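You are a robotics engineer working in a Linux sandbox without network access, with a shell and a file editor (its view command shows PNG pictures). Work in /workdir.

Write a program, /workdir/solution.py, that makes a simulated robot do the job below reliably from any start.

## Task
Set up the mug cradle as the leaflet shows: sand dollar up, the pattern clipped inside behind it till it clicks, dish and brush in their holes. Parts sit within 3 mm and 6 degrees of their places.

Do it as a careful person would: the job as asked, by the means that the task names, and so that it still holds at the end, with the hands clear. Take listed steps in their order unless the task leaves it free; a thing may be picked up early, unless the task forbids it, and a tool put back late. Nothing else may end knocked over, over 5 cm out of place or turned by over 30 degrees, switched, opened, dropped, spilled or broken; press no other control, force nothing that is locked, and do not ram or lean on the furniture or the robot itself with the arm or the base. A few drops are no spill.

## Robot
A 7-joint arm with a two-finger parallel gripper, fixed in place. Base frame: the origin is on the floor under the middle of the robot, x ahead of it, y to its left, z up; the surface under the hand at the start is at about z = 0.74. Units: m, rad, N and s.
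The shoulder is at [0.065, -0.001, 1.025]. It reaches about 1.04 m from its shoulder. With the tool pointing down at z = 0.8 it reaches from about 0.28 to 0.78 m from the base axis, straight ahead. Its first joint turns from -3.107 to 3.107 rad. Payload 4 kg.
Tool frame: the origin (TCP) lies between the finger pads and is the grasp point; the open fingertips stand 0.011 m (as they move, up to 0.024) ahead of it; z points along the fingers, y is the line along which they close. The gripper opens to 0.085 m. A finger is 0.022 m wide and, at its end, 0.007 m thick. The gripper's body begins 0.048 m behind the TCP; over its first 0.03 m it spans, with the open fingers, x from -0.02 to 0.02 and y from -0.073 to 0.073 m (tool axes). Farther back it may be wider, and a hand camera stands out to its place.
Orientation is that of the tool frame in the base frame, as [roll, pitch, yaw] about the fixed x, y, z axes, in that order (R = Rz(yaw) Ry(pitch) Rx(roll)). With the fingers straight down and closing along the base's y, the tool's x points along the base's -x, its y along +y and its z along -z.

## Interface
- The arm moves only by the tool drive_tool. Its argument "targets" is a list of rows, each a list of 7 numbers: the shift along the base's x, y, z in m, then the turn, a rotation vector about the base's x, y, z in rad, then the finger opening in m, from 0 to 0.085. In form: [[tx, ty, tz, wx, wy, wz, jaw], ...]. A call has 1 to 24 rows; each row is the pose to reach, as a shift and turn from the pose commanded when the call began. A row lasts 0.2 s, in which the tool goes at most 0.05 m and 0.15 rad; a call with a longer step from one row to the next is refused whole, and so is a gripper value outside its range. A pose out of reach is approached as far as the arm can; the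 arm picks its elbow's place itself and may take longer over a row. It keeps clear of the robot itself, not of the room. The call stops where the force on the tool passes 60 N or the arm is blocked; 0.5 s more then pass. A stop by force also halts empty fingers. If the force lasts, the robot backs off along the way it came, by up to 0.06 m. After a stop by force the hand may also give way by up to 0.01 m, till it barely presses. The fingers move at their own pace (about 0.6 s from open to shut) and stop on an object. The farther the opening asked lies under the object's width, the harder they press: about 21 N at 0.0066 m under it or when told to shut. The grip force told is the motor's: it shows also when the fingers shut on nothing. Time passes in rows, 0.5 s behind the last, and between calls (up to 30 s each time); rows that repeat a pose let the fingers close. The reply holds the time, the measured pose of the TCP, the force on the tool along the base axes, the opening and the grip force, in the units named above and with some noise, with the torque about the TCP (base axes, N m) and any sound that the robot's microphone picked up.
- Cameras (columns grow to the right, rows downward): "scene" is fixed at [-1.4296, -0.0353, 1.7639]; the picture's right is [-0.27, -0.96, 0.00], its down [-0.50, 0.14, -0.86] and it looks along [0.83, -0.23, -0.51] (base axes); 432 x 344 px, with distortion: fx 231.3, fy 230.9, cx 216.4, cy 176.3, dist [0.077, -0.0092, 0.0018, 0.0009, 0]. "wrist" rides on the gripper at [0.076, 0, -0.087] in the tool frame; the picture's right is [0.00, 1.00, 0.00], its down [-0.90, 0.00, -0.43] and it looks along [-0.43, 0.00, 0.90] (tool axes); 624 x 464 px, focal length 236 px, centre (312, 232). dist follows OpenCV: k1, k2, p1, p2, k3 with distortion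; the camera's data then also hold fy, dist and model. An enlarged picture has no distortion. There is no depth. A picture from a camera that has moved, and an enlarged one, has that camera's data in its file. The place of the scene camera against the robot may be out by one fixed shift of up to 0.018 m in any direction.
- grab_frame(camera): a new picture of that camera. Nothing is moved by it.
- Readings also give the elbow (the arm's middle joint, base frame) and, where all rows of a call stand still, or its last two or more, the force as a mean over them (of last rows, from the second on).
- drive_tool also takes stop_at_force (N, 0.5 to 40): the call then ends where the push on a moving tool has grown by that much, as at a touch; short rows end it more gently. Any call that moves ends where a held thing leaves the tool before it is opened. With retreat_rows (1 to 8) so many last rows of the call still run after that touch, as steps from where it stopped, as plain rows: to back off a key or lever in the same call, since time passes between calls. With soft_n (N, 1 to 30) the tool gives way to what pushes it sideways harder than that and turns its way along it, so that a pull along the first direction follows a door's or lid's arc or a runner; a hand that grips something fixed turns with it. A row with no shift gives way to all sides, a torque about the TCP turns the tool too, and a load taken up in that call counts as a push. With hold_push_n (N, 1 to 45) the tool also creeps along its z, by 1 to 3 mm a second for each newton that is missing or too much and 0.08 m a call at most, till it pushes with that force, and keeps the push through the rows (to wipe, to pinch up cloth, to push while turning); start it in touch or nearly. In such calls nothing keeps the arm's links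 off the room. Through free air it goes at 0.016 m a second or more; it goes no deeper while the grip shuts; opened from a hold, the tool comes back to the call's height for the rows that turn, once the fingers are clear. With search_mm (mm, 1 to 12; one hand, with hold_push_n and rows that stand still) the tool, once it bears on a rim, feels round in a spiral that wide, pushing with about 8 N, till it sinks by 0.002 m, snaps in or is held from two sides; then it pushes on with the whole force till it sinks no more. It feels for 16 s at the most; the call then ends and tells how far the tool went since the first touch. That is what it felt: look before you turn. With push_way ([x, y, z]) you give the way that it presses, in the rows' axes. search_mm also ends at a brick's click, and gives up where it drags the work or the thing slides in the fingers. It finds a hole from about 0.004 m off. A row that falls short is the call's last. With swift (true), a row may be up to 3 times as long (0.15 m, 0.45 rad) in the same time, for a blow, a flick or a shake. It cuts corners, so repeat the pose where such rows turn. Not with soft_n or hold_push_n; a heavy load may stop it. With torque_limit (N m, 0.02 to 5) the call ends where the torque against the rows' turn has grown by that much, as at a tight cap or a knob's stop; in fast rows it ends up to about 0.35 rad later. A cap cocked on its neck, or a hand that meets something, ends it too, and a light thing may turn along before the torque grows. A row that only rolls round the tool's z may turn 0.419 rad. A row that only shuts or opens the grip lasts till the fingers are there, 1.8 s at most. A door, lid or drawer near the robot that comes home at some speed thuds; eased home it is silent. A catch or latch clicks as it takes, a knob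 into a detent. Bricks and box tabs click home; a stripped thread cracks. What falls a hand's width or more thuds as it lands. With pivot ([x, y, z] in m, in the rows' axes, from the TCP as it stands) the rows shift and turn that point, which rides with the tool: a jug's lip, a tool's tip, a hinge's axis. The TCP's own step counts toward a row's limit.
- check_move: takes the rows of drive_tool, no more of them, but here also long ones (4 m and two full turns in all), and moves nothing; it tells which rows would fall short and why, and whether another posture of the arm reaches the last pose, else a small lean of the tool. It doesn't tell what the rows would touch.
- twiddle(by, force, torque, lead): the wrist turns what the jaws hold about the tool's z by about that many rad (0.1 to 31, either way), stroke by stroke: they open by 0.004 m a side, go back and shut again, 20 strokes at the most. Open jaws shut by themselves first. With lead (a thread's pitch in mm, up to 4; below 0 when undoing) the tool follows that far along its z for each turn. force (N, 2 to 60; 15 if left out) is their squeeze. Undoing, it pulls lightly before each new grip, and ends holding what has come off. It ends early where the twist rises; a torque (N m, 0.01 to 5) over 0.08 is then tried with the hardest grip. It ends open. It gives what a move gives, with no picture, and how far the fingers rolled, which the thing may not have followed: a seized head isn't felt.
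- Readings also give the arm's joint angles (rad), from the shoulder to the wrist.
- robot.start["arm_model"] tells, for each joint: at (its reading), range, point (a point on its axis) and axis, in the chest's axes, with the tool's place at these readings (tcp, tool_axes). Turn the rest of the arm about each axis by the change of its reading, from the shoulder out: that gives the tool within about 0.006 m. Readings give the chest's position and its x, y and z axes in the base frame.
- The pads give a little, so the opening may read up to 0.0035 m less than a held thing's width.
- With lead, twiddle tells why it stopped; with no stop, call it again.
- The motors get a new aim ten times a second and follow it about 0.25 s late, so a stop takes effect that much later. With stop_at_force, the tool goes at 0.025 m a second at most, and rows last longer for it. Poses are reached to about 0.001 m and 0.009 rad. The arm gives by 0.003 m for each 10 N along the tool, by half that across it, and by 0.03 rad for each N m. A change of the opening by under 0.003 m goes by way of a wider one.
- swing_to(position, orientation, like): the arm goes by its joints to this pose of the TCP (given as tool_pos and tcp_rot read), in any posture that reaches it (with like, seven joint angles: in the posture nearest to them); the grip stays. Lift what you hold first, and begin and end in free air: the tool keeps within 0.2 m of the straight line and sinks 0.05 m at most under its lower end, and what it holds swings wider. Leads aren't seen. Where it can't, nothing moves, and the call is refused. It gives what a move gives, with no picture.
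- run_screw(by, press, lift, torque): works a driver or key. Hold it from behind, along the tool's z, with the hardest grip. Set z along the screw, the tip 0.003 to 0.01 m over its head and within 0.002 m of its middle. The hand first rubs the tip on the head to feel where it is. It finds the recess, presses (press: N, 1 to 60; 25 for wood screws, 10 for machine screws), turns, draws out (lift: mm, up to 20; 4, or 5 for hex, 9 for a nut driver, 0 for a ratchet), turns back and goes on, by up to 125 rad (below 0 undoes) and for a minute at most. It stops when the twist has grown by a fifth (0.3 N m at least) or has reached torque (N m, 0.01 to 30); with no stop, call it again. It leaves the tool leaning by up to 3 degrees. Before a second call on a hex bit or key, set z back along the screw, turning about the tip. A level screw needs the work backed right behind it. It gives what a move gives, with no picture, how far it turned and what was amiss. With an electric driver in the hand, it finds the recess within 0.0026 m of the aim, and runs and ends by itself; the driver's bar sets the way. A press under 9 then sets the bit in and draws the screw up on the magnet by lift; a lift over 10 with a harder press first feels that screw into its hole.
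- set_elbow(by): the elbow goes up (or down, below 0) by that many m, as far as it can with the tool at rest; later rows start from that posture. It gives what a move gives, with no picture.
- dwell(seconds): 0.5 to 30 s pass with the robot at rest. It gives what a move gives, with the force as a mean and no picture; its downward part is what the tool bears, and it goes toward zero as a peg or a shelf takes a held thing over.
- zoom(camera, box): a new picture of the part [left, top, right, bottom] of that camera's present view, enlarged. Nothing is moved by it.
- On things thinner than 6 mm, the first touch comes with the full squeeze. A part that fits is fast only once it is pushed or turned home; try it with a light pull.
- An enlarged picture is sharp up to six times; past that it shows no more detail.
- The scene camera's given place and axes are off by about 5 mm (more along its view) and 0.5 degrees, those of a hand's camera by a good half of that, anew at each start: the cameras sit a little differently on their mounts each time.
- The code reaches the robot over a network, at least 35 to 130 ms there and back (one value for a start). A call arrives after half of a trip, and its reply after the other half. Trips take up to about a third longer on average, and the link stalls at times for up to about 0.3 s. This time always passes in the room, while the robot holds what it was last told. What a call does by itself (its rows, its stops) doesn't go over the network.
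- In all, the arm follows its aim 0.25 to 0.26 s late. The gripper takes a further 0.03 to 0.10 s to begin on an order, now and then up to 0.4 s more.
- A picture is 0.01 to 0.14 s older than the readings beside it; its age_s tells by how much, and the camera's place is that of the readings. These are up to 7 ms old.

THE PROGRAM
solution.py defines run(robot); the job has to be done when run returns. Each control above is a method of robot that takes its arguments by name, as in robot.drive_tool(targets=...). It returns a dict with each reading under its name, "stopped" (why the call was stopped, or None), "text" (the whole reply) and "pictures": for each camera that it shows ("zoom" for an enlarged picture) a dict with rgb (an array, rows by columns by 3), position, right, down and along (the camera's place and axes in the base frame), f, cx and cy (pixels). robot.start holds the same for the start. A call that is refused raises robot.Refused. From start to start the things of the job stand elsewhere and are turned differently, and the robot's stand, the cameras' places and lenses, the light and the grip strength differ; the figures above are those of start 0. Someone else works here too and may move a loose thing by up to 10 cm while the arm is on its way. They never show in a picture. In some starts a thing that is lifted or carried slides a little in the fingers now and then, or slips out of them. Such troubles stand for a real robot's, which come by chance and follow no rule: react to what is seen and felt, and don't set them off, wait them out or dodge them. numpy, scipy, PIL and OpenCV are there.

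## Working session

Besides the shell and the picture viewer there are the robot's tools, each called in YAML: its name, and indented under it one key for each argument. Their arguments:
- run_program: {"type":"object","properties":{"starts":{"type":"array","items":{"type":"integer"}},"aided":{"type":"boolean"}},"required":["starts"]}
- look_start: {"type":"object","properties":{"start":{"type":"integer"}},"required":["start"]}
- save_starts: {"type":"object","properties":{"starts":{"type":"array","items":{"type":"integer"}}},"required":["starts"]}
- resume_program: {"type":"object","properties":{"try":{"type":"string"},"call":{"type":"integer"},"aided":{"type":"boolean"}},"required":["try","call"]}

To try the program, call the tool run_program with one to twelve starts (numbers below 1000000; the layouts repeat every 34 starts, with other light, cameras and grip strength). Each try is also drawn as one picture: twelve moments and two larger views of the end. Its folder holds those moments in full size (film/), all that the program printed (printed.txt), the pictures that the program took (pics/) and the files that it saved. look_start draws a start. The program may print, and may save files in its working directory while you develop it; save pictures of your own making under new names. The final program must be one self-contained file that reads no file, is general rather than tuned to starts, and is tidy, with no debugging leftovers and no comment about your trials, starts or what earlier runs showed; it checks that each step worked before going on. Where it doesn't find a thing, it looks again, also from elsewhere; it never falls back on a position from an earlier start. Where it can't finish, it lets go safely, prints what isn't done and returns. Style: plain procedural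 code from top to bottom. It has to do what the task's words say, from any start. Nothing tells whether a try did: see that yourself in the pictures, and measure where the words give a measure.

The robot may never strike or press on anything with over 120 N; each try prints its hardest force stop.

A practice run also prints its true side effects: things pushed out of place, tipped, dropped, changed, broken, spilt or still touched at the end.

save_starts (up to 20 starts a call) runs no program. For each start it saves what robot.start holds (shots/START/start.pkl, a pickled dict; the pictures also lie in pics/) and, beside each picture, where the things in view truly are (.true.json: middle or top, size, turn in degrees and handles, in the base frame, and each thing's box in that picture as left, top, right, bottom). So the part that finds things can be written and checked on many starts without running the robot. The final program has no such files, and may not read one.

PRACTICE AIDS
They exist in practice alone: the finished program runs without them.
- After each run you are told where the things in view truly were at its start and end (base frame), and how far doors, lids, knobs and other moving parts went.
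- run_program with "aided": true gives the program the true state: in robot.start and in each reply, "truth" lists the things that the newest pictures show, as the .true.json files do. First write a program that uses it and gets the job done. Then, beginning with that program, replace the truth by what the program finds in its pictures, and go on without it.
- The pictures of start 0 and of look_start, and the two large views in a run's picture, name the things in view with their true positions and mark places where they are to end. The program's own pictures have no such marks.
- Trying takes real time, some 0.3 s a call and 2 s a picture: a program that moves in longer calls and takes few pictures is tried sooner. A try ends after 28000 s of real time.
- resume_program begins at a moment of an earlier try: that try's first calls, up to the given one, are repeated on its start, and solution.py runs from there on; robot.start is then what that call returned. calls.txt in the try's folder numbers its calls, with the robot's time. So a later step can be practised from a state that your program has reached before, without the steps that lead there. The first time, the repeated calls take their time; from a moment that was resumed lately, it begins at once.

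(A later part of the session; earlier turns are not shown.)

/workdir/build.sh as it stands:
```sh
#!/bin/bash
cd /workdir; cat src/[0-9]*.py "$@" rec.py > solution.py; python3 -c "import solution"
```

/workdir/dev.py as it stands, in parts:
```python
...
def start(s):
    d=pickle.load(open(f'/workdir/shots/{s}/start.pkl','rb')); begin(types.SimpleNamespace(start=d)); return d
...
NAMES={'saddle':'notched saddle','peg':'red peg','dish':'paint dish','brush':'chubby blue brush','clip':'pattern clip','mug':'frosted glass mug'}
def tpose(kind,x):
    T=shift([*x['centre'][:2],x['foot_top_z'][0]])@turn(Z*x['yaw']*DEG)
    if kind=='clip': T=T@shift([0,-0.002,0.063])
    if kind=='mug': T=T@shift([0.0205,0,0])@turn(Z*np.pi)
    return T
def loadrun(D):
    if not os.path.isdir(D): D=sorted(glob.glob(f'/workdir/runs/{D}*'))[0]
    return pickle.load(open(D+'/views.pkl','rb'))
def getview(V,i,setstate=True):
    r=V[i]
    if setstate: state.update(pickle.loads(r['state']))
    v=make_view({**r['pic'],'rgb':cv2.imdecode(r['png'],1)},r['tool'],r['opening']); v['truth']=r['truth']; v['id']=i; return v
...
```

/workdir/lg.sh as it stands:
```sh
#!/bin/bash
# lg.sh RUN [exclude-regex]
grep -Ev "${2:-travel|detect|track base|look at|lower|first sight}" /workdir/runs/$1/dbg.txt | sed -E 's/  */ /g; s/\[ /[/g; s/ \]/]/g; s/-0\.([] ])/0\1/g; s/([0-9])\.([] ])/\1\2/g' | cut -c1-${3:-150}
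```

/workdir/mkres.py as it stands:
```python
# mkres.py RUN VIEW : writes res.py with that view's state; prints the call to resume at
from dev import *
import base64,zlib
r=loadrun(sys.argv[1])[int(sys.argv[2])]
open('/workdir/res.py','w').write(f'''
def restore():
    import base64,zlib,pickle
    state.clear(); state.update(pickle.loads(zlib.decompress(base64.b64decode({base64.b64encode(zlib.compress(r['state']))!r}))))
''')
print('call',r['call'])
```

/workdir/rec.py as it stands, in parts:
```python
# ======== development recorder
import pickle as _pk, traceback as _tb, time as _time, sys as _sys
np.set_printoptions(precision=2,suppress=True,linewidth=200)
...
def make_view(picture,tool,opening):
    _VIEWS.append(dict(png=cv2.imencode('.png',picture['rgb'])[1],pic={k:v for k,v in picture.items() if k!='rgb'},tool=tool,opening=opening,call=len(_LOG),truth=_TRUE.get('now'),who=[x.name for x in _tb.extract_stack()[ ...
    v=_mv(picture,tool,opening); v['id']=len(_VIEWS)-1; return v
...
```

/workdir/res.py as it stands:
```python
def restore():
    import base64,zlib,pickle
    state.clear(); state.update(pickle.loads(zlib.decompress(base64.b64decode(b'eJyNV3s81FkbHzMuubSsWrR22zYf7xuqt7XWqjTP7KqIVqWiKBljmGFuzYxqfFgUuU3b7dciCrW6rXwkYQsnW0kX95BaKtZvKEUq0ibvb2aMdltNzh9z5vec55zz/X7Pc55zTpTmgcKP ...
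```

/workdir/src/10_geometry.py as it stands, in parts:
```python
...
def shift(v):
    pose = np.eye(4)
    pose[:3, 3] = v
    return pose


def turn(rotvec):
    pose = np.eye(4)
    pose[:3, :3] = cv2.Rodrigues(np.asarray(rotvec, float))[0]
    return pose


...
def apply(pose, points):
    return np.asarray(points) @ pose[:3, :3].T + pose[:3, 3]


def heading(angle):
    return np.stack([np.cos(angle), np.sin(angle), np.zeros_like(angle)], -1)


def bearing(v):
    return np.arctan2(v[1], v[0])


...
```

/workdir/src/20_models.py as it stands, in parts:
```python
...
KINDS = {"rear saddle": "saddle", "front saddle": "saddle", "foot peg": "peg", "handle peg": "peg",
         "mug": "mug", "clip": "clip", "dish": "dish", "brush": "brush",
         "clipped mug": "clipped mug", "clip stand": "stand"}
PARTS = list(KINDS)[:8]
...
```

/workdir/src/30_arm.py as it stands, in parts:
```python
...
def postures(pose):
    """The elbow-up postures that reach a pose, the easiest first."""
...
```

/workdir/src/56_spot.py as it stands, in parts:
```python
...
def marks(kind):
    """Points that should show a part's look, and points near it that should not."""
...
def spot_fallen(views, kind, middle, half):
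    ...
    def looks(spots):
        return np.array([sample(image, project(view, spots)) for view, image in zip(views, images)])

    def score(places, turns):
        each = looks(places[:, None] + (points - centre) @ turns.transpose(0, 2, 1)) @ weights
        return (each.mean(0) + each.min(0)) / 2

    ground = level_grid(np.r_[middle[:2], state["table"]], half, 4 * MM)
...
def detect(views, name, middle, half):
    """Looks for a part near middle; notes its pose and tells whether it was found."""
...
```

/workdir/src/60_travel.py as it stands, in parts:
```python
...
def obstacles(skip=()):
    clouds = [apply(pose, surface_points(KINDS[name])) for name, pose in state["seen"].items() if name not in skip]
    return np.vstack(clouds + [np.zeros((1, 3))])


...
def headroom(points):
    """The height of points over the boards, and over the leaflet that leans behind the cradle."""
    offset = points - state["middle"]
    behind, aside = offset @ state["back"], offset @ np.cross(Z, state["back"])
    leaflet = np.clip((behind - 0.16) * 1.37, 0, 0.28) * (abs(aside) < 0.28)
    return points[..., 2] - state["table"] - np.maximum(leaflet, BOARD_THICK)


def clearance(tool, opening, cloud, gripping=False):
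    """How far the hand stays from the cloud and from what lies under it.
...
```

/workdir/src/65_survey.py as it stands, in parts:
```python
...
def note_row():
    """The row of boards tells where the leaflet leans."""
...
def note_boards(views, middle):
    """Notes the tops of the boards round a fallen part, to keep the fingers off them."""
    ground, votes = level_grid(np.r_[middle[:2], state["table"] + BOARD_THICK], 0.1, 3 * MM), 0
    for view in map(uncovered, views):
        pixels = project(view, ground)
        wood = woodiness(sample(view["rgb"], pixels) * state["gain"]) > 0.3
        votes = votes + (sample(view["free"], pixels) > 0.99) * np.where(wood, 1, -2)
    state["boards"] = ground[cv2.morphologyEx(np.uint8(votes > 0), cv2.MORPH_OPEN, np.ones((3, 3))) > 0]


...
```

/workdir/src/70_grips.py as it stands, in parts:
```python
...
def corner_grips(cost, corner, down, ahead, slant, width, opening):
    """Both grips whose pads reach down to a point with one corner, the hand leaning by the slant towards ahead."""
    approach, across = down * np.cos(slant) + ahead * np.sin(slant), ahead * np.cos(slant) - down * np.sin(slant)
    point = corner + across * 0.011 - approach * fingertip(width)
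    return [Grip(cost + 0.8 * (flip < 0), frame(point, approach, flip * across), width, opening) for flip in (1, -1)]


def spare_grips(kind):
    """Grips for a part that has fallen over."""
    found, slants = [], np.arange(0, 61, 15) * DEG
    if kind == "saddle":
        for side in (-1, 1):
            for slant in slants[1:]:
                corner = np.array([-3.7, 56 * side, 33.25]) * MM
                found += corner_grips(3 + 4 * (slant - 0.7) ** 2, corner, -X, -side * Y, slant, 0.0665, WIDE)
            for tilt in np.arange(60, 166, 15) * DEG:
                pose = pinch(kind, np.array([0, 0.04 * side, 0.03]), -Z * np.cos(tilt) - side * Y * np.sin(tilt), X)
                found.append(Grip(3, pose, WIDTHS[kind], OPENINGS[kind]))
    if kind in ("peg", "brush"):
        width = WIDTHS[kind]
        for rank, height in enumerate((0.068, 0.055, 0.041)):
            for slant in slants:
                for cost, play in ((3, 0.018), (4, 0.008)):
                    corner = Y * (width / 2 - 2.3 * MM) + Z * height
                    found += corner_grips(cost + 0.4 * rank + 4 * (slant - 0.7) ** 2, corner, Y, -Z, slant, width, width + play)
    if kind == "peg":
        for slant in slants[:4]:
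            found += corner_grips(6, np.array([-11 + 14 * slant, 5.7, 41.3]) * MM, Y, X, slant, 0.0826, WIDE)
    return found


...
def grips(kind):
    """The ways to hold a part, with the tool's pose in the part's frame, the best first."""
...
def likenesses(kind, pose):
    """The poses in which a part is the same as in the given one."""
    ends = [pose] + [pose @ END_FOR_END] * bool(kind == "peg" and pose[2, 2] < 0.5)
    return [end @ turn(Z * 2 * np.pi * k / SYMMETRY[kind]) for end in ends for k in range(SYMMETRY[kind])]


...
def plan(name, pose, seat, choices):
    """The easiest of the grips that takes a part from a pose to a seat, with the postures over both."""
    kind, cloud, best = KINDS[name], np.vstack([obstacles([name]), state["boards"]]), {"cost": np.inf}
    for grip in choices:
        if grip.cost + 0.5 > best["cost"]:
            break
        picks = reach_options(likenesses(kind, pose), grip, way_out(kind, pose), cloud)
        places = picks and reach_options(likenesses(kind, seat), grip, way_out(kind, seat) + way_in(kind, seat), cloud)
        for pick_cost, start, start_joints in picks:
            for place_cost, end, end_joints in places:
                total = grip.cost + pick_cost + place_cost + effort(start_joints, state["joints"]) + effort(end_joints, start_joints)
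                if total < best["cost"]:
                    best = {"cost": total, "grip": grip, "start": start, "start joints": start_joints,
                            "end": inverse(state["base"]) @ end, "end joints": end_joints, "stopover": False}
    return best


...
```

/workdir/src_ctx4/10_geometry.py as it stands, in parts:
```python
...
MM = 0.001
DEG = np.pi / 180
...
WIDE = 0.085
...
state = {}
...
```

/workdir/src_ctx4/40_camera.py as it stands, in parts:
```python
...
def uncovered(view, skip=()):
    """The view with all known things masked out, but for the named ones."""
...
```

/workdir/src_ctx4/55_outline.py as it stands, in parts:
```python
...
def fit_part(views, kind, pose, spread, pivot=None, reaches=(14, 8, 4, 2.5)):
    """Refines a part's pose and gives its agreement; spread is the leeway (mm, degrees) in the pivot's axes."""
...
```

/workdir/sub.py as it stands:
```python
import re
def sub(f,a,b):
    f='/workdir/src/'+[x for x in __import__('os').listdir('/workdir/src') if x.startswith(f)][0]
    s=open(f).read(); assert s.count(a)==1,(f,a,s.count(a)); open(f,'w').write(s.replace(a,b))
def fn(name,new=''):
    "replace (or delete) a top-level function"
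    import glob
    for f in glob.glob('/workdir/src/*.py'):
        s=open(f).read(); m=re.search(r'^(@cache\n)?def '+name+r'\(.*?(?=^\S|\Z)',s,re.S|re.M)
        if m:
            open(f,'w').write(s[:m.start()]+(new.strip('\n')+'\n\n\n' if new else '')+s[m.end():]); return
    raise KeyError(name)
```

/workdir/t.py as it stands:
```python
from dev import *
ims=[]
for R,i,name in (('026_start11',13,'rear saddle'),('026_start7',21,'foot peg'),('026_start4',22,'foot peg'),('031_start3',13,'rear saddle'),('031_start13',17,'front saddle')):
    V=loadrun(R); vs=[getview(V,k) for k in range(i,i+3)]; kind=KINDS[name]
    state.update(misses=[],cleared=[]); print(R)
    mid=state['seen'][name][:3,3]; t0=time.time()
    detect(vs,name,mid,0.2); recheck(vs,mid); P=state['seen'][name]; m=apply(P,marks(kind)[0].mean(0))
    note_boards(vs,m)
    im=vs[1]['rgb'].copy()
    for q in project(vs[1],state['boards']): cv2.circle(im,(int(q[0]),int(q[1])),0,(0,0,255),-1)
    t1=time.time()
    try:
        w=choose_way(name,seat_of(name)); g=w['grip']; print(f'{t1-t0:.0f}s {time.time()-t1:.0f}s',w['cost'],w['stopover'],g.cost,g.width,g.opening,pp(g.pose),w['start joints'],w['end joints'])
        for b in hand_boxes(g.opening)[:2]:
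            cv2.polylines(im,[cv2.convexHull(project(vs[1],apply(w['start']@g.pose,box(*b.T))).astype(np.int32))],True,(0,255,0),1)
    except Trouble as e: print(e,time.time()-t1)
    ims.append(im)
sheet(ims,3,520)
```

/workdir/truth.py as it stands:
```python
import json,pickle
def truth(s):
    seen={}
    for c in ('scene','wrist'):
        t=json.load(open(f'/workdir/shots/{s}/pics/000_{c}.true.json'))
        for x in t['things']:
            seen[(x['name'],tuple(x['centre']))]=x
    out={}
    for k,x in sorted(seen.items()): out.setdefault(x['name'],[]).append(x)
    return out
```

View /workdir/pics/a.png

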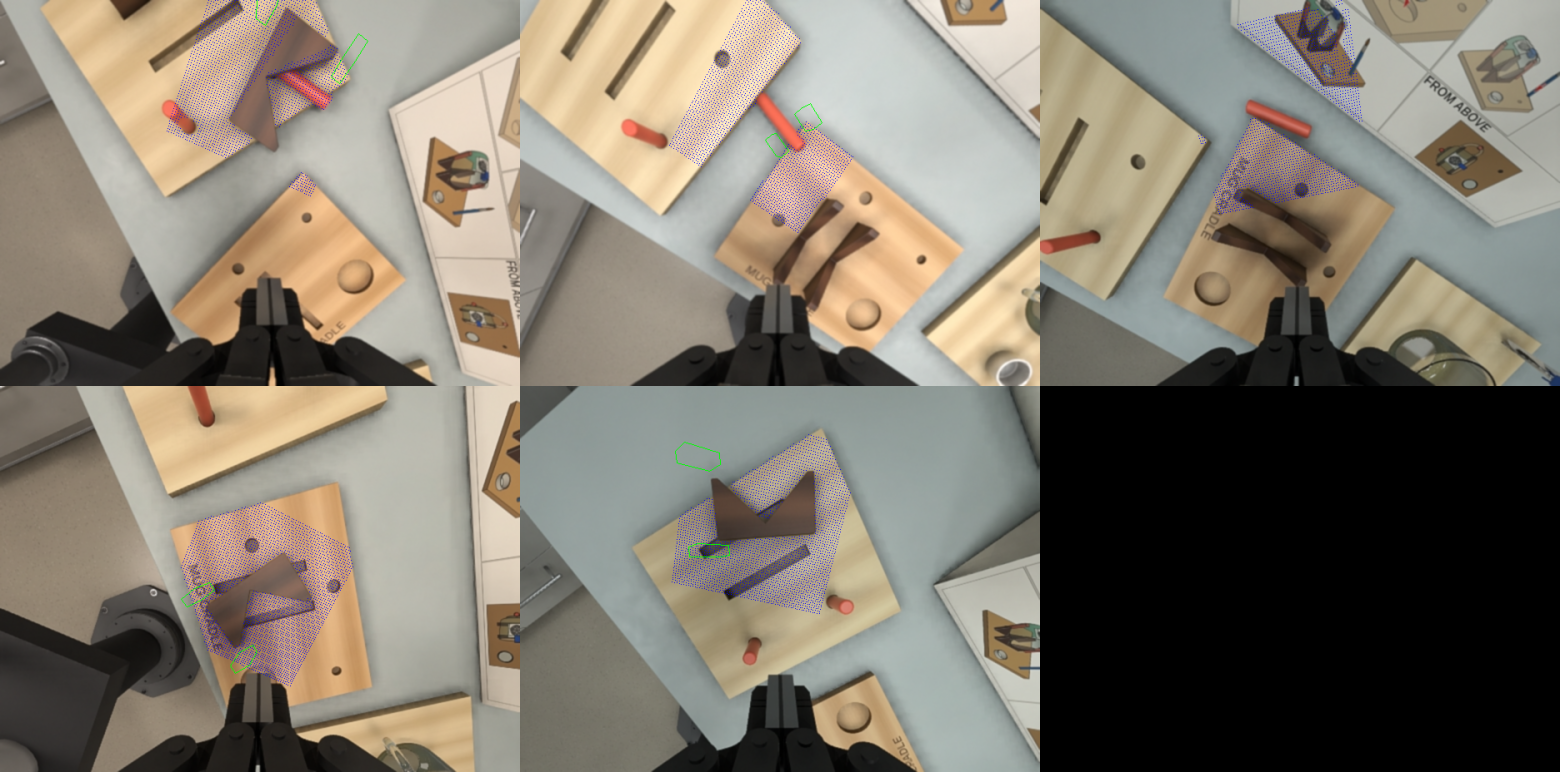

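```bash
cd /workdir && cat > t2.py <<'E'
from dev import *
for R,i,name in (('026_start4',22,'foot peg'),('026_start11',13,'rear saddle'),('031_start13',17,'front saddle')):
    V=loadrun(R); vs=[getview(V,k) for k in range(i,i+3)]; kind=KINDS[name]
    state.update(misses=[],cleared=[]); print(R,state['shoulder'],state['middle'],state['back'])
    mid=state['seen'][name][:3,3]
    detect(vs,name,mid,0.2); P=state['seen'][name]; m=apply(P,marks(kind)[0].mean(0)); print('behind',(m-state['middle'])@state['back'])
    for n in PARTS[:4]: print('  ',n,np.linalg.norm(state['seen'][n][:2,3]-mid[:2]),fit_part([uncovered(view, [n]) for view in vs], KINDS[n], state['seen'][n], (1, 1, 1, 2, 2, 2))[1])
    note_boards(vs,m); cloud=np.vstack([obstacles([name]),state['boards']])
    for g in grips(kind):
        if g.width>0.06:
            for p in likenesses(kind,P):
                T=p@g.pose
                if abs(T[2,1])<0.3 and T[2,2]<-0.3 and (kind=='saddle' or p[2,1]<-0.99): print(f'{g.cost:.1f}',T[:3,2],T[:3,0],f'{clearance(T,g.width,cloud,True)*1e3:.1f} {clearance(T,g.opening,cloud,True)*1e3:.1f}',[q[3].round(2) for q in postures(T)])
E
python3 t2.py | grep -v detect | cut -c1-150
```

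```text
026_start4 [0.06 0.   1.02] [0.32 0.51 0.76] [ 0.7   0.72 -0.  ]
behind 0.19419640797084312
   rear saddle 0.037874529931725125 1.0
   front saddle 0.08977046079157729 0.9835680751173709
   foot peg 0.12006251296342621 0.9047619047619048
   handle peg 0.28524997616548853 1.0
6.0 [ 0. -0. -1.] [-0.53 -0.85  0.  ] -32.5 -32.6 []
6.0 [ 0. -0. -1.] [0.53 0.85 0.  ] -102.4 -102.4 []
6.0 [-0.14 -0.22 -0.97] [-0.52 -0.82  0.26] -55.9 -55.9 []
6.0 [ 0.14  0.22 -0.97] [0.51 0.82 0.26] -47.0 -47.0 [np.float64(0.49), np.float64(0.49)]
6.0 [-0.26 -0.42 -0.87] [-0.46 -0.73  0.5 ] -90.6 -90.6 []
6.0 [ 0.27  0.42 -0.87] [0.46 0.73 0.5 ] 8.4 8.4 [np.float64(1.05), np.float64(1.05)]
6.0 [-0.38 -0.6  -0.71] [-0.38 -0.6   0.71] -153.0 -153.0 []
6.0 [ 0.38  0.6  -0.71] [0.38 0.6  0.71] 0.0 0.0 [np.float64(1.35), np.float64(1.35)]
6.8 [ 0. -0. -1.] [ 0.53  0.85 -0.  ] -102.4 -102.4 []
6.8 [ 0. -0. -1.] [-0.53 -0.85 -0.  ] -32.5 -32.6 []
6.8 [-0.14 -0.22 -0.97] [ 0.52  0.82 -0.26] -149.1 -149.1 []
6.8 [ 0.14  0.22 -0.97] [-0.51 -0.82 -0.26] -9.3 -9.4 [np.float64(0.49), np.float64(0.49)]
6.8 [-0.26 -0.42 -0.87] [ 0.46  0.73 -0.5 ] -190.3 -190.3 []
6.8 [ 0.27  0.42 -0.87] [-0.46 -0.73 -0.5 ] 0.0 0.0 [np.float64(1.05), np.float64(1.05)]
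6.8 [-0.38 -0.6  -0.71] [ 0.38  0.6  -0.71] -236.0 -236.0 []
6.8 [ 0.38  0.6  -0.71] [-0.38 -0.6  -0.71] -16.7 -16.7 [np.float64(1.35), np.float64(1.35)]
026_start11 [ 0.06 -0.    1.02] [0.27 0.43 0.76] [ 0.71  0.71 -0.  ]
behind 0.0622242090957211
   rear saddle 0.13503703764077093 0.9441997063142438
   front saddle 0.2503077055023741 0.996268656716418
   foot peg 0.1428262454375005 0.0
   handle peg 0.11983670988153866 1.0
3.0 [-0.09 -0.54 -0.84] [-0.15 -0.83  0.54] 25.2 34.8 []
3.0 [ 0.15  0.83 -0.54] [0.09 0.54 0.84] 0.2 0.0 [np.float64(2.17)]
3.1 [-0.04 -0.3  -0.95] [-0.17 -0.94  0.31] 18.7 26.6 []
3.1 [ 0.12  0.66 -0.74] [0.12 0.73 0.67] 0.0 0.0 [np.float64(2.01), np.float64(2.01)]
3.5 [-0.12 -0.73 -0.67] [-0.12 -0.66  0.74] 28.3 31.7 []
3.5 [ 0.17  0.94 -0.31] [0.04 0.3  0.95] 0.4 0.0 [np.float64(2.21)]
3.8 [ 0.   -0.05 -1.  ] [-0.17 -0.98  0.05] 10.3 18.1 [np.float64(0.12)]
3.8 [ 0.09  0.45 -0.89] [0.15 0.88 0.46] 0.0 0.0 [np.float64(1.76), np.float64(1.76)]
3.8 [-0.09 -0.54 -0.84] [ 0.15  0.83 -0.54] 25.2 34.8 []
3.8 [ 0.15  0.83 -0.54] [-0.09 -0.54 -0.84] -21.0 -21.0 []
3.9 [-0.04 -0.3  -0.95] [ 0.17  0.94 -0.31] 18.7 26.6 []
3.9 [ 0.12  0.66 -0.74] [-0.12 -0.73 -0.67] 0.0 0.0 [np.float64(2.01), np.float64(2.01)]
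4.3 [-0.12 -0.73 -0.67] [ 0.12  0.66 -0.74] 23.0 23.0 []
4.3 [ 0.17  0.94 -0.31] [-0.04 -0.3  -0.95] -52.5 -52.5 [np.float64(2.21)]
4.6 [ 0.   -0.05 -1.  ] [ 0.17  0.98 -0.05] 10.3 18.1 [np.float64(0.14)]
4.6 [ 0.09  0.45 -0.89] [-0.15 -0.88 -0.46] 0.0 0.0 [np.float64(1.76), np.float64(1.76)]
031_start13 [0.06 0.   1.02] [0.32 0.41 0.76] [ 0.71  0.7  -0.  ]
behind 0.03138687160858505
   rear saddle 0.3711953244828875 0.9855072463768116
   front saddle 0.05267812131924477 0.9247730220492867
   foot peg 0.07842214412611709 1.0
   handle peg 0.09299841512142085 0.9966887417218543
3.0 [ 0.68  0.19 -0.71] [0.68 0.2  0.71] 10.4 14.9 [np.float64(0.38), np.float64(0.38)]
3.0 [-0.68 -0.2  -0.71] [-0.68 -0.19  0.71] 9.6 13.7 []
3.1 [ 0.48  0.13 -0.87] [0.83 0.24 0.5 ] 10.4 16.0 [np.float64(0.44), np.float64(0.44)]
3.1 [-0.48 -0.15 -0.87] [-0.83 -0.23  0.5 ] 9.6 14.7 []
3.5 [ 0.83  0.23 -0.5 ] [0.48 0.15 0.87] 10.4 13.6 []
3.5 [-0.83 -0.24 -0.5 ] [-0.48 -0.13  0.87] -101.4 -101.4 []
3.8 [ 0.25  0.06 -0.97] [0.93 0.27 0.26] 10.4 16.5 [np.float64(0.37), np.float64(0.37)]
3.8 [-0.24 -0.08 -0.97] [-0.93 -0.26  0.26] 9.6 15.3 []
3.8 [ 0.68  0.19 -0.71] [-0.68 -0.2  -0.71] 4.8 4.8 [np.float64(0.38), np.float64(0.38)]
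3.8 [-0.68 -0.2  -0.71] [ 0.68  0.19 -0.71] -12.4 -12.4 []
3.9 [ 0.48  0.13 -0.87] [-0.83 -0.24 -0.5 ] 10.4 16.0 [np.float64(0.44), np.float64(0.44)]
3.9 [-0.48 -0.15 -0.87] [ 0.83  0.23 -0.5 ] 9.6 14.7 []
4.3 [ 0.83  0.23 -0.5 ] [-0.48 -0.15 -0.87] -28.1 -28.1 []
4.3 [-0.83 -0.24 -0.5 ] [ 0.48  0.13 -0.87] -101.4 -101.4 []
4.6 [ 0.25  0.06 -0.97] [-0.93 -0.27 -0.26] 10.4 16.5 [np.float64(0.37), np.float64(0.37)]
4.6 [-0.24 -0.08 -0.97] [ 0.93  0.26 -0.26] 9.6 15.3 []
```

```bash
cd /workdir && cat > t2.py <<'E'
from dev import *
for s in range(34):
    start(s); t=truth(s)
    if 'cradle base' not in t: continue
    b=t['cradle base'][0]; B=shift([*b['centre'][:2],0.76])@turn(Z*b['yaw']*DEG); state.update(base=B,middle=B[:3,3],back=heading(bearing(B[:3,3])))
    L={k:[tpose(k,x) for x in t.get(n,[])] for k,n in NAMES.items()}
    for n in PARTS:
        if L[KINDS[n]]: state['seen'][n]=L[KINDS[n]].pop(0)
    note_row()
    if s==0: print(list(t))
    for n in t:
        if 'leaf' in n:
            x=t[n][0]; o=np.array(x['centre'])-state['middle']
            if s==0: print(x)
            print(s,f"{o@state['back']:.3f} {o@np.cross(Z,state['back']):.2f} {(x['yaw']-np.degrees(bearing(state['back'])))%180:.0f} r{np.linalg.norm(B[:2,3]-state['shoulder'][:2]):.2f}",end=' | ')
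for R,i in (('026_start4',23),('026_start11',14),('031_start13',18),('026_start7',22)):
    v=getview(loadrun(R),i); rgb=v['rgb']*state['gain']; w=(rgb[...,0]-rgb[...,2])/(rgb[...,0]+10)
    print(); print(R,np.histogram(w[v['free']>0.5],np.arange(0,0.6,0.04))[0]//100,end='')
E
python3 t2.py
```

```text
['cradle base', 'cradle parts board', 'frosted glass mug', 'notched saddle', 'paint dish', 'red peg']
1 0.299 -0.03 94 r0.41 | 5 0.297 0.01 91 r0.53 | 10 0.306 -0.04 87 r0.49 | 13 0.296 0.02 95 r0.44 | 16 0.287 -0.01 96 r0.45 | 18 0.338 0.02 80 r0.52 | 27 0.307 -0.02 93 r0.55 | 29 0.328 0.02 87 r0.49 | 
026_start4 [  0   1 295 525  34 449 142  35  68 506 132 263 101  57]
026_start11 [  0  16 866  80 358 346  22  30 268 238  77 152  77  17]
031_start13 [   0    0    1 1420   57  186  341    8   30  392  137   45   18   15]
026_start7 [  0   0   0 886  38 218 323  12  41 485 246 242  86  28]
```

```bash
cd /workdir && cat > t2.py <<'E'
from dev import *
for R in sorted(glob.glob('runs/031*')+glob.glob('runs/026*')):
    if not os.path.isdir(R): continue
    V=loadrun(R); v=getview(V,11)
    L=[x for r in V for x in (r['truth'] or []) if 'leaf' in x['name']]
    x=L[0]; o=np.array(x['centre'])-state['middle']
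    print(R[5:],f"{o@state['back']:.3f} {o@np.cross(Z,state['back']):.2f} {(x['yaw']-np.degrees(bearing(state['back'])))%180:.0f}",end=' | ')
print(x)
E
python3 t2.py
```

```text
026_start0 0.329 0.03 85 | 026_start10 0.307 -0.03 87 | 026_start11 0.292 -0.01 92 | 026_start12 0.285 -0.04 79 | 026_start4 0.282 -0.10 75 | 026_start7 0.302 -0.02 85 | 031_start12 0.286 -0.04 79 | 031_start13 0.296 0.02 95 | 031_start16 0.287 -0.01 96 | 031_start24 0.283 -0.01 85 | 031_start26 0.289 -0.00 86 | 031_start3 0.303 -0.01 84 | 031_start8 0.297 0.00 84 | 031_start9 0.312 -0.01 82 | {'name': 'leaflet', 'centre': [0.777, 0.073, 0.873], 'size': [0.42, 0.193, 0.265], 'yaw': -96.0, 'tilt': 0, 'foot_top_z': [0.74, 1.005]}
```

```bash
cd /workdir && cat > e.py <<'E'
from sub import *
sub('60','(behind - 0.16)','(behind - 0.17)')
sub('65','* state["gain"]) > 0.3','* state["gain"]) > 0.99')
sub('56','''        each = looks(places[:, None] + (points - centre) @ turns.transpose(0, 2, 1)) @ weights
        return (each.mean(0) + each.min(0)) / 2
''','''        spots = places[:, None] + (points - centre) @ turns.transpose(0, 2, 1)
        each = looks(spots) @ weights
        sunk = np.maximum(state["table"] - spots[:, :len(inside), 2].min(1), 0)
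        return (each.mean(0) + each.min(0)) / 2 - 20 * sunk
''')
sub('70','''            for slant in slants[1:]:
                corner = np.array([-3.7, 56 * side, 33.25]) * MM
                found += corner_grips(3 + 4 * (slant - 0.7) ** 2, corner, -X, -side * Y, slant, 0.0665, WIDE)
''','''            for slant in slants:
                cost, lag = 3 + 4 * (slant - 0.7) ** 2, 11 - 14 * slant
                horn, notch = np.array([(-3.7, (56 + lag / 2) * side, 33.25), (-3.7, lag * side, 12.5)]) * MM
                found += corner_grips(cost, horn, -X, -side * Y, slant, 0.0665, WIDE)
                found += corner_grips(cost + 1, notch, -X, -side * Y, slant, 0.025, 0.045)
''')
sub('70','np.vstack([obstacles([name]), state["boards"]])','np.vstack([obstacles([name, *state["lost"]]), state["boards"]])')
E
python3 e.py && python3 t.py | grep -v detect | cut -c1-200
cat > x.py <<'E'

def survey(robot):
    keep={k:state[k] for k in ('tool','joints','opening','force','aim','misses','cleared','boards')}
    restore(); state.update(keep); state['jaw']=0.03
E
python3 mkres.py 031_start3 13; ./build.sh res.py x.py
```

```text
026_start11
3s 10s 13.712639001184538 True 5.76 0.0665 0.085 [ 13.4 -50.5  33.2] [ 90.   0. -90.] [ 1.46  0.97 -0.    0.89  0.02  1.07 -0.07] [ 1.84  0.99 -0.    2.19 -1.32 -1.58 -0.04]
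026_start7
1s 1s 4.241953193719181 False 3.124469567881677 0.016 0.034 [  0.  -20.6  70.5] [-180.   60.  -90.] [ 0.55  0.68  0.01  1.54 -0.21  0.77  0.87] [ 1.26  0.86 -0.    1.65  0.94  1.38  0.58]
026_start4
1s 13s 9.80531750813723 True 6.0 0.0826 0.085 [ -0.  -10.   41.3] [-90.  -0. -30.] [ 1.2   1.03 -0.01  1.02  0.21  0.58 -0.33] [ 0.94  0.62  0.02  1.9  -1.06  0.37 -1.54]
031_start3
2s 17s 8.064511451872622 True 3.768079106132801 0.0665 0.085 [15.6 53.5 33.2] [ 90.   0. -75.] [ 0.98  0.42 -0.05  2.13  0.1   0.32 -0.08] [ 0.19  0.75 -0.    2.2  -1.71  1.28 -0.19]
031_start13
2s 17s 17.84555004425233 True 4.029171385246629 0.025 0.045 [20.8 -8.9 12.5] [-90.   0.  45.] [ 1.89  1.23 -0.    0.64  0.8   1.4  -1.8 ] [ 0.95  0.98 -0.    1.05 -0.31  1.83 -0.4 ]
call 28
```

resume_program:
  try: "031_start3"
  call: 26
  aided: true

```text
start 3: the program ran to its end; ended at 122 s after 26 calls; force stops 0; side effects: cradle saddle1 is still touched; picture: runs/032_start3/film.png
truly, at the start (base frame, m): cradle base middle [0.347, 0.404, 0.75], turned -51.0 degrees; notched saddle middle [0.123, 0.707, 0.779], turned -44.0 degrees; red peg middle [0.178, 0.569, 0.787], turned -44.0 degrees; notched saddle middle [0.166, 0.665, 0.779], turned -44.0 degrees; red peg middle [0.262, 0.655, 0.787], turned -44.0 degrees; frosted glass mug middle [0.602, 0.282, 0.805], turned -31.0 degrees; paint dish middle [0.552, 0.18, 0.77], turned -51.0 degrees; chubby blue brush middle [0.612, 0.113, 0.821], turned -51.0 degrees; pattern clip middle [0.753, 0.244, 0.816], turned -51.0 degrees; cradle parts board middle [0.173, 0.658, 0.749], turned -44.0 degrees
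truly, at the end (base frame, m): cradle base middle [0.347, 0.404, 0.75], turned -51.0 degrees; notched saddle middle [0.123, 0.707, 0.779], turned -44.0 degrees; red peg middle [0.178, 0.569, 0.787], turned -44.0 degrees; notched saddle middle [0.399, 0.38, 0.889], turned -90.0 degrees; red peg middle [0.262, 0.655, 0.787], turned -44.0 degrees; frosted glass mug middle [0.602, 0.282, 0.805], turned -31.0 degrees; paint dish middle [0.552, 0.18, 0.77], turned -51.0 degrees; chubby blue brush middle [0.612, 0.113, 0.821], turned -51.0 degrees; pattern clip middle [0.753, 0.244, 0.816], turned -51.0 degrees; mug board middle [0.622, 0.236, 0.789], turned -51.0 degrees; leaflet middle [0.629, 0.633, 0.873], turned -51.0 degrees; cradle parts board middle [0.173, 0.658, 0.749], turned -44.0 degrees
CRASH                                             ~~~~~~~~~^^^^^^^^^^^^^^^^^^^^^^^^^^^^^^^^^^^^^^^^^^^^^^
_pickle.PicklingError: Can't pickle <class '<run_path>.Grip'>: import of module '<run_path>' failed
```

```bash
cd /workdir && python3 - <<'E'
s=open('rec.py').read()
s=s.replace("state=_pk.dumps({k:v for k,v in state.items() if k!='views'})","state=_pk.dumps({k:({**v,'grip':_ty.SimpleNamespace(**{f:getattr(v['grip'],f) for f in Grip._fields})} if k=='way' else v) for k,v in state.items()})").replace("import pickle as _pk,","import types as _ty, pickle as _pk,")
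open('rec.py','w').write(s)
E
./build.sh res.py x.py
```

```text
(no output)
```

resume_program:
  try: "031_start3"
  call: 26
  aided: true

```text
start 3: the program ran to its end; ended at 611 s after 355 calls; force stops 0; side effects: none; picture: runs/033_start3/film.png
truly, at the start (base frame, m): cradle base middle [0.347, 0.404, 0.75], turned -51.0 degrees; notched saddle middle [0.123, 0.707, 0.779], turned -44.0 degrees; red peg middle [0.178, 0.569, 0.787], turned -44.0 degrees; notched saddle middle [0.166, 0.665, 0.779], turned -44.0 degrees; red peg middle [0.262, 0.655, 0.787], turned -44.0 degrees; frosted glass mug middle [0.602, 0.282, 0.805], turned -31.0 degrees; paint dish middle [0.552, 0.18, 0.77], turned -51.0 degrees; chubby blue brush middle [0.612, 0.113, 0.821], turned -51.0 degrees; pattern clip middle [0.753, 0.244, 0.816], turned -51.0 degrees; cradle parts board middle [0.173, 0.658, 0.749], turned -44.0 degrees
truly, at the end (base frame, m): cradle base middle [0.347, 0.404, 0.75], turned -51.0 degrees; notched saddle middle [0.338, 0.396, 0.783], turned 129.0 degrees; red peg middle [0.396, 0.466, 0.791], turned -75.0 degrees; notched saddle middle [0.305, 0.436, 0.783], turned 129.0 degrees; red peg middle [0.279, 0.467, 0.791], turned -39.0 degrees; frosted glass mug middle [0.332, 0.436, 0.837], turned -141.0 degrees; paint dish middle [0.365, 0.304, 0.762], turned -162.0 degrees; chubby blue brush middle [0.456, 0.365, 0.825], turned -49.0 degrees; pattern clip middle [0.329, 0.408, 0.889], turned -141.0 degrees; cradle parts board middle [0.173, 0.658, 0.749], turned -45.0 degrees
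truly, parts that move: brown carton back bottom flap turns from 90 (shut) to 0 (open) degrees: 0 at the start, 0 to 0 on the way, 0 at the end
not done: []
```

```bash
cd /workdir && ./lg.sh 033_start3 'travel|track base|push' | head -50
```

```text
[c8 v2] detect rear saddle [305.4 436.5 749] [0.2 0.3 129.3] 0.9892
[c8 v2] detect rear saddle [305.4 436.5 749] [0.2 0.3 129.3] 0.9696
[c8 v2] detect rear saddle [305.4 436.5 749] [-0.2 -0.3 -50.7] 0.8892
[c8 v2] detect rear saddle [305.4 436.5 749.1] [-0.2 -0.3 -50.7] 0.8892
[c8 v2] detect rear saddle [305.4 436.5 749] [0.2 0.3 129.3] 0.8892
[c8 v2] detect rear saddle [305.5 436.5 749] [-0.2 -0.3 -50.7] 0.8935
[c9 v3] look at rear saddle [0.1 -0.2 0] [0 0 0.1] 1
[c9 v3] PLAN front saddle False 1.708 [0 -28.6 45.3] [180 15 90] [1.52 1.05 0 0.75 0.19 1.15 2.35] [0.93 0.71 0 1.46 -0.07 1.22 -0.21]
[c12 v4] look at front saddle [0.2 2.1 0] [0 0 -0.2] 0.7344
[c15 v5] look at front saddle [-0.3 -1.2 0] [0 0 -0.2] 0.7082
[c17 v5] gripped 0.0121 [-0.04 0.05 0.1]
[c24 v6] tap [-0.59 4.89 10.76] [0 0.3 0.7]
[c27 v6] tap [-0.08 0.01 -0.03] [0.4 0.6 -1.3]
[c30 v7] look at front saddle [0.3 0.1 0] [0 0 -0.1] 0.8484
[c30 v7] PLAN foot peg False 0.678 [0 0 70] [180 0 90] [1.27 1.09 0 0.56 0 1.49 -0.75] [1.13 0.63 0 1.49 0 1.02 -0.44]
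[c32 v8] look at foot peg [0.5 0.5 0] [0 0 0] 1
[c35 v9] look at foot peg [-0.1 0 0] [0 0 0] 1
[c37 v9] gripped 0.0158 [0 -0.11 0.3]
[c43 v10] tap [0.02 6.34 13.1] [-0.5 0.6 0.2]
[c46 v10] tap [-0.16 -0.51 0] [-0.2 0.2 0.5]
[c49 v11] look at foot peg [-0.6 0.3 0] [0 0 0] 1
[c49 v11] PLAN handle peg False 0.4761 [0 0 70] [180 0 90] [1.37 0.78 0 1.21 0 1.16 -0.15] [0.94 0.76 0 1.24 0 1.14 -0.26]
[c51 v12] look at handle peg [0 0.7 0] [0 0 0] 1
[c54 v13] look at handle peg [0 0.2 0] [0 0 0] 1
[c56 v13] gripped 0.016 [0.21 -0.09 -0.23]
[c62 v14] tap [0.7 4.56 11.14] [0.2 0.1 0.5]
[c65 v14] tap [-0.53 -0.1 8.4] [0.6 -1.2 -0.2]
[c68 v14] tap [0.65 0.01 -0.2] [0.9 0 -0.1]
[c72 v15] ! ['out of reach, approached as far as the arm can: row 1']
[c78 v17] inspect rear saddle [0.1 0.2 -0.8] [-0.1 0 0] 0.9797
[c78 v17] inspect front saddle [0.5 -0.6 -0.8] [-0.1 0 0] 0.9893
[c78 v17] inspect foot peg [0 0 -0.1] [0.1 -0.3 0] 0.9891
[c78 v17] inspect handle peg [0.1 -0.2 -0.4] [-0.1 0 0] 0.9805
[c84 v20] detect mug [619.4 272.4 757.1] [-0.2 0 149] 0.975
[c84 v20] PLAN mug False 0.9876 [-52.7 13.1 91.6] [-173.9 -34.8 -103.5] [0.19 0.65 0.04 1.57 -0.83 0.64 1.28] [0.44 0.59 0.01 1.85 -0.88 1.18 -0.95]
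[c86 v21] look at mug [-0.1 -0.4 0] [0 0 0] 1
[c89 v22] look at mug [-0.1 -0.2 0] [0 0 0] 0.9268
[c91 v22] gripped 0.006 [-0.91 0 0.09]
[c96 v24] in hand [0.2 1 0.4] [0.9 -1.3 -0.7] 0.9853
[c98 v25] in hand [0.4 0.6 -0.2] [0.6 -0.4 -0.1] 0.8971
[c100 v26] in hand [0.5 0.4 -0.3] [0.5 -0.3 -0.1] 0.9118
[c103 v26] set down [-0.11 1.32 -0.94] [1.3 0.7 -1.9]
[c112 v29] inspect rear saddle [0.3 -0.5 0.1] [0 0.1 0.5] 0.9028
[c112 v29] inspect front saddle [0.4 -0.4 -0.5] [-0.1 0 0.6] 0.9846
[c112 v29] inspect foot peg [0.3 -0.2 -0.5] [0 -0.4 -0.1] 0.9565
[c112 v29] inspect handle peg [-0.1 0.1 0.2] [0 0.3 0] 0.7021
[c112 v29] inspect mug [0.1 -0.7 5.7] [0.6 0.1 0.6] 0.9573
[c118 v32] detect clip [751.5 243 837.4] [-6.2 -0.5 -51.3] 0.8
[c118 v32] PLAN clip False 1.893 [0 -8.5 28.8] [-180 -30 90] [0.28 0.83 0.01 1.02 -0.2 0.91 0.5] [0.22 0.79 0.01 1.56 -0.82 1.42 -0.68]
[c120 v33] look at clip [0 0.3 0] [0 0 -0.1] 0.9369
```

```bash
cd /workdir && ls runs/033_start3 runs/032_start3; wc -l runs/033_start3/{log,calls}.txt; head -3 runs/033_start3/log.txt | cut -c1-200; sed -n '24,30p' runs/033_start3/calls.txt | cut -c1-150; cat runs/033_start3/printed.txt; head -3 runs/032_start3/log.txt | cut -c1-200; ./lg.sh 032_start3 'travel|track' | head -20
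```

```text
runs/032_start3:
calls.txt
dbg.txt
film
film.png
log.txt
pics
printed.txt
solution.py
views.pkl

runs/033_start3:
calls.txt
dbg.txt
film
film.png
log.txt
pics
printed.txt
solution.py
views.pkl
  355 runs/033_start3/log.txt
  381 runs/033_start3/calls.txt
  736 total
1 grab_ 0 {'camera': 'wrist'}  <module>/run/run/begin
2 drive 24  t60.0 p[0.1718, 0.463, 1.0581] F[-0.2, -0.1, 0.6] M[-0.04, -0.02, 0.02] o0.0297 g0.1 q[ 1.5  0.5 -0.2  1.3  0.5  1.5  1.8]   look_round/look_from/travel/drive
3 drive 3  t61.2 p[0.1704, 0.4641, 1.0608] F[0.0, -0.7, 0.2] M[0.02, 0.04, 0.0] o0.0297 g0.1 q[ 1.5  0.5 -0.3  1.3  0.5  1.6  1.8]  ['mean force: [-0.47, -0.01, -0.05]'] look_round/look_from/travel/dr
24 45.3 s drive_tool
25 50.7 s drive_tool
26 54.3 s drive_tool
27 54.3 s grab_frame
28 60.0 s drive_tool
29 61.2 s drive_tool
30 61.2 s zoom
not done: []
1 grab_ 0 {'camera': 'wrist'}  <module>/run/run/begin
2 drive 24  t59.9 p[0.172, 0.4633, 1.0566] F[0.3, -0.3, 0.3] M[-0.03, 0.0, 0.01] o0.0301 g0.1 q[ 1.5  0.5 -0.2  1.3  0.5  1.5  1.8]   look_round/look_from/travel/drive
3 drive 3  t61.0 p[0.1698, 0.4652, 1.0594] F[0.0, -0.7, 0.2] M[0.02, 0.04, 0.0] o0.0301 g0.1 q[ 1.5  0.5 -0.2  1.3  0.5  1.5  1.8]  ['mean force: [-0.46, -0.03, 0.03]'] look_round/look_from/travel/dri
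[c8 v2] detect rear saddle [287 424.6 766.5] [-113.5 -89.4 -97.9] 0.7771
[c8 v2] detect rear saddle [286.9 424.7 766.7] [140.9 89.1 109.5] 0.7771
[c14 v5] detect rear saddle [287.4 424.9 765.7] [-80 -89.7 -131.4] 0.7275
[c14 v5] PLAN rear saddle True 7.958 [15.6 53.5 33.2] [90 0 -75] [1.01 0.41 0.01 2.13 -0.02 0.33 0.04] [0.19 0.75 0 2.2 -1.71 1.28 -0.19]
[c16 v6] look at rear saddle [0 -0.4 0.2] [-0.1 0 0] 0.9655
[c19 v7] look at rear saddle [0 0.1 0.4] [0.1 0 0] 0.9
[c21 v7] gripped 0.0676 [0.07 -0.43 1.08]
[c24 v7] ! ['out of reach, approached as far as the arm can: row 1']
[c26 v7] Traceback (most recent call last):
 File "solution.py", line 1805, in run
 try: _run(_Rec(robot))
 ~~~~^^^^^^^^^^^^^
 File "solution.py", line 1752, in run
 install(robot, name)
 ~~~~~~~^^^^^^^^^^^^^
 File "solution.py", line 1719, in install
 deliver(robot, name)
 ~~~~~~~^^^^^^^^^^^^^
 File "solution.py", line 1697, in deliver
 carry(robot, way)
```

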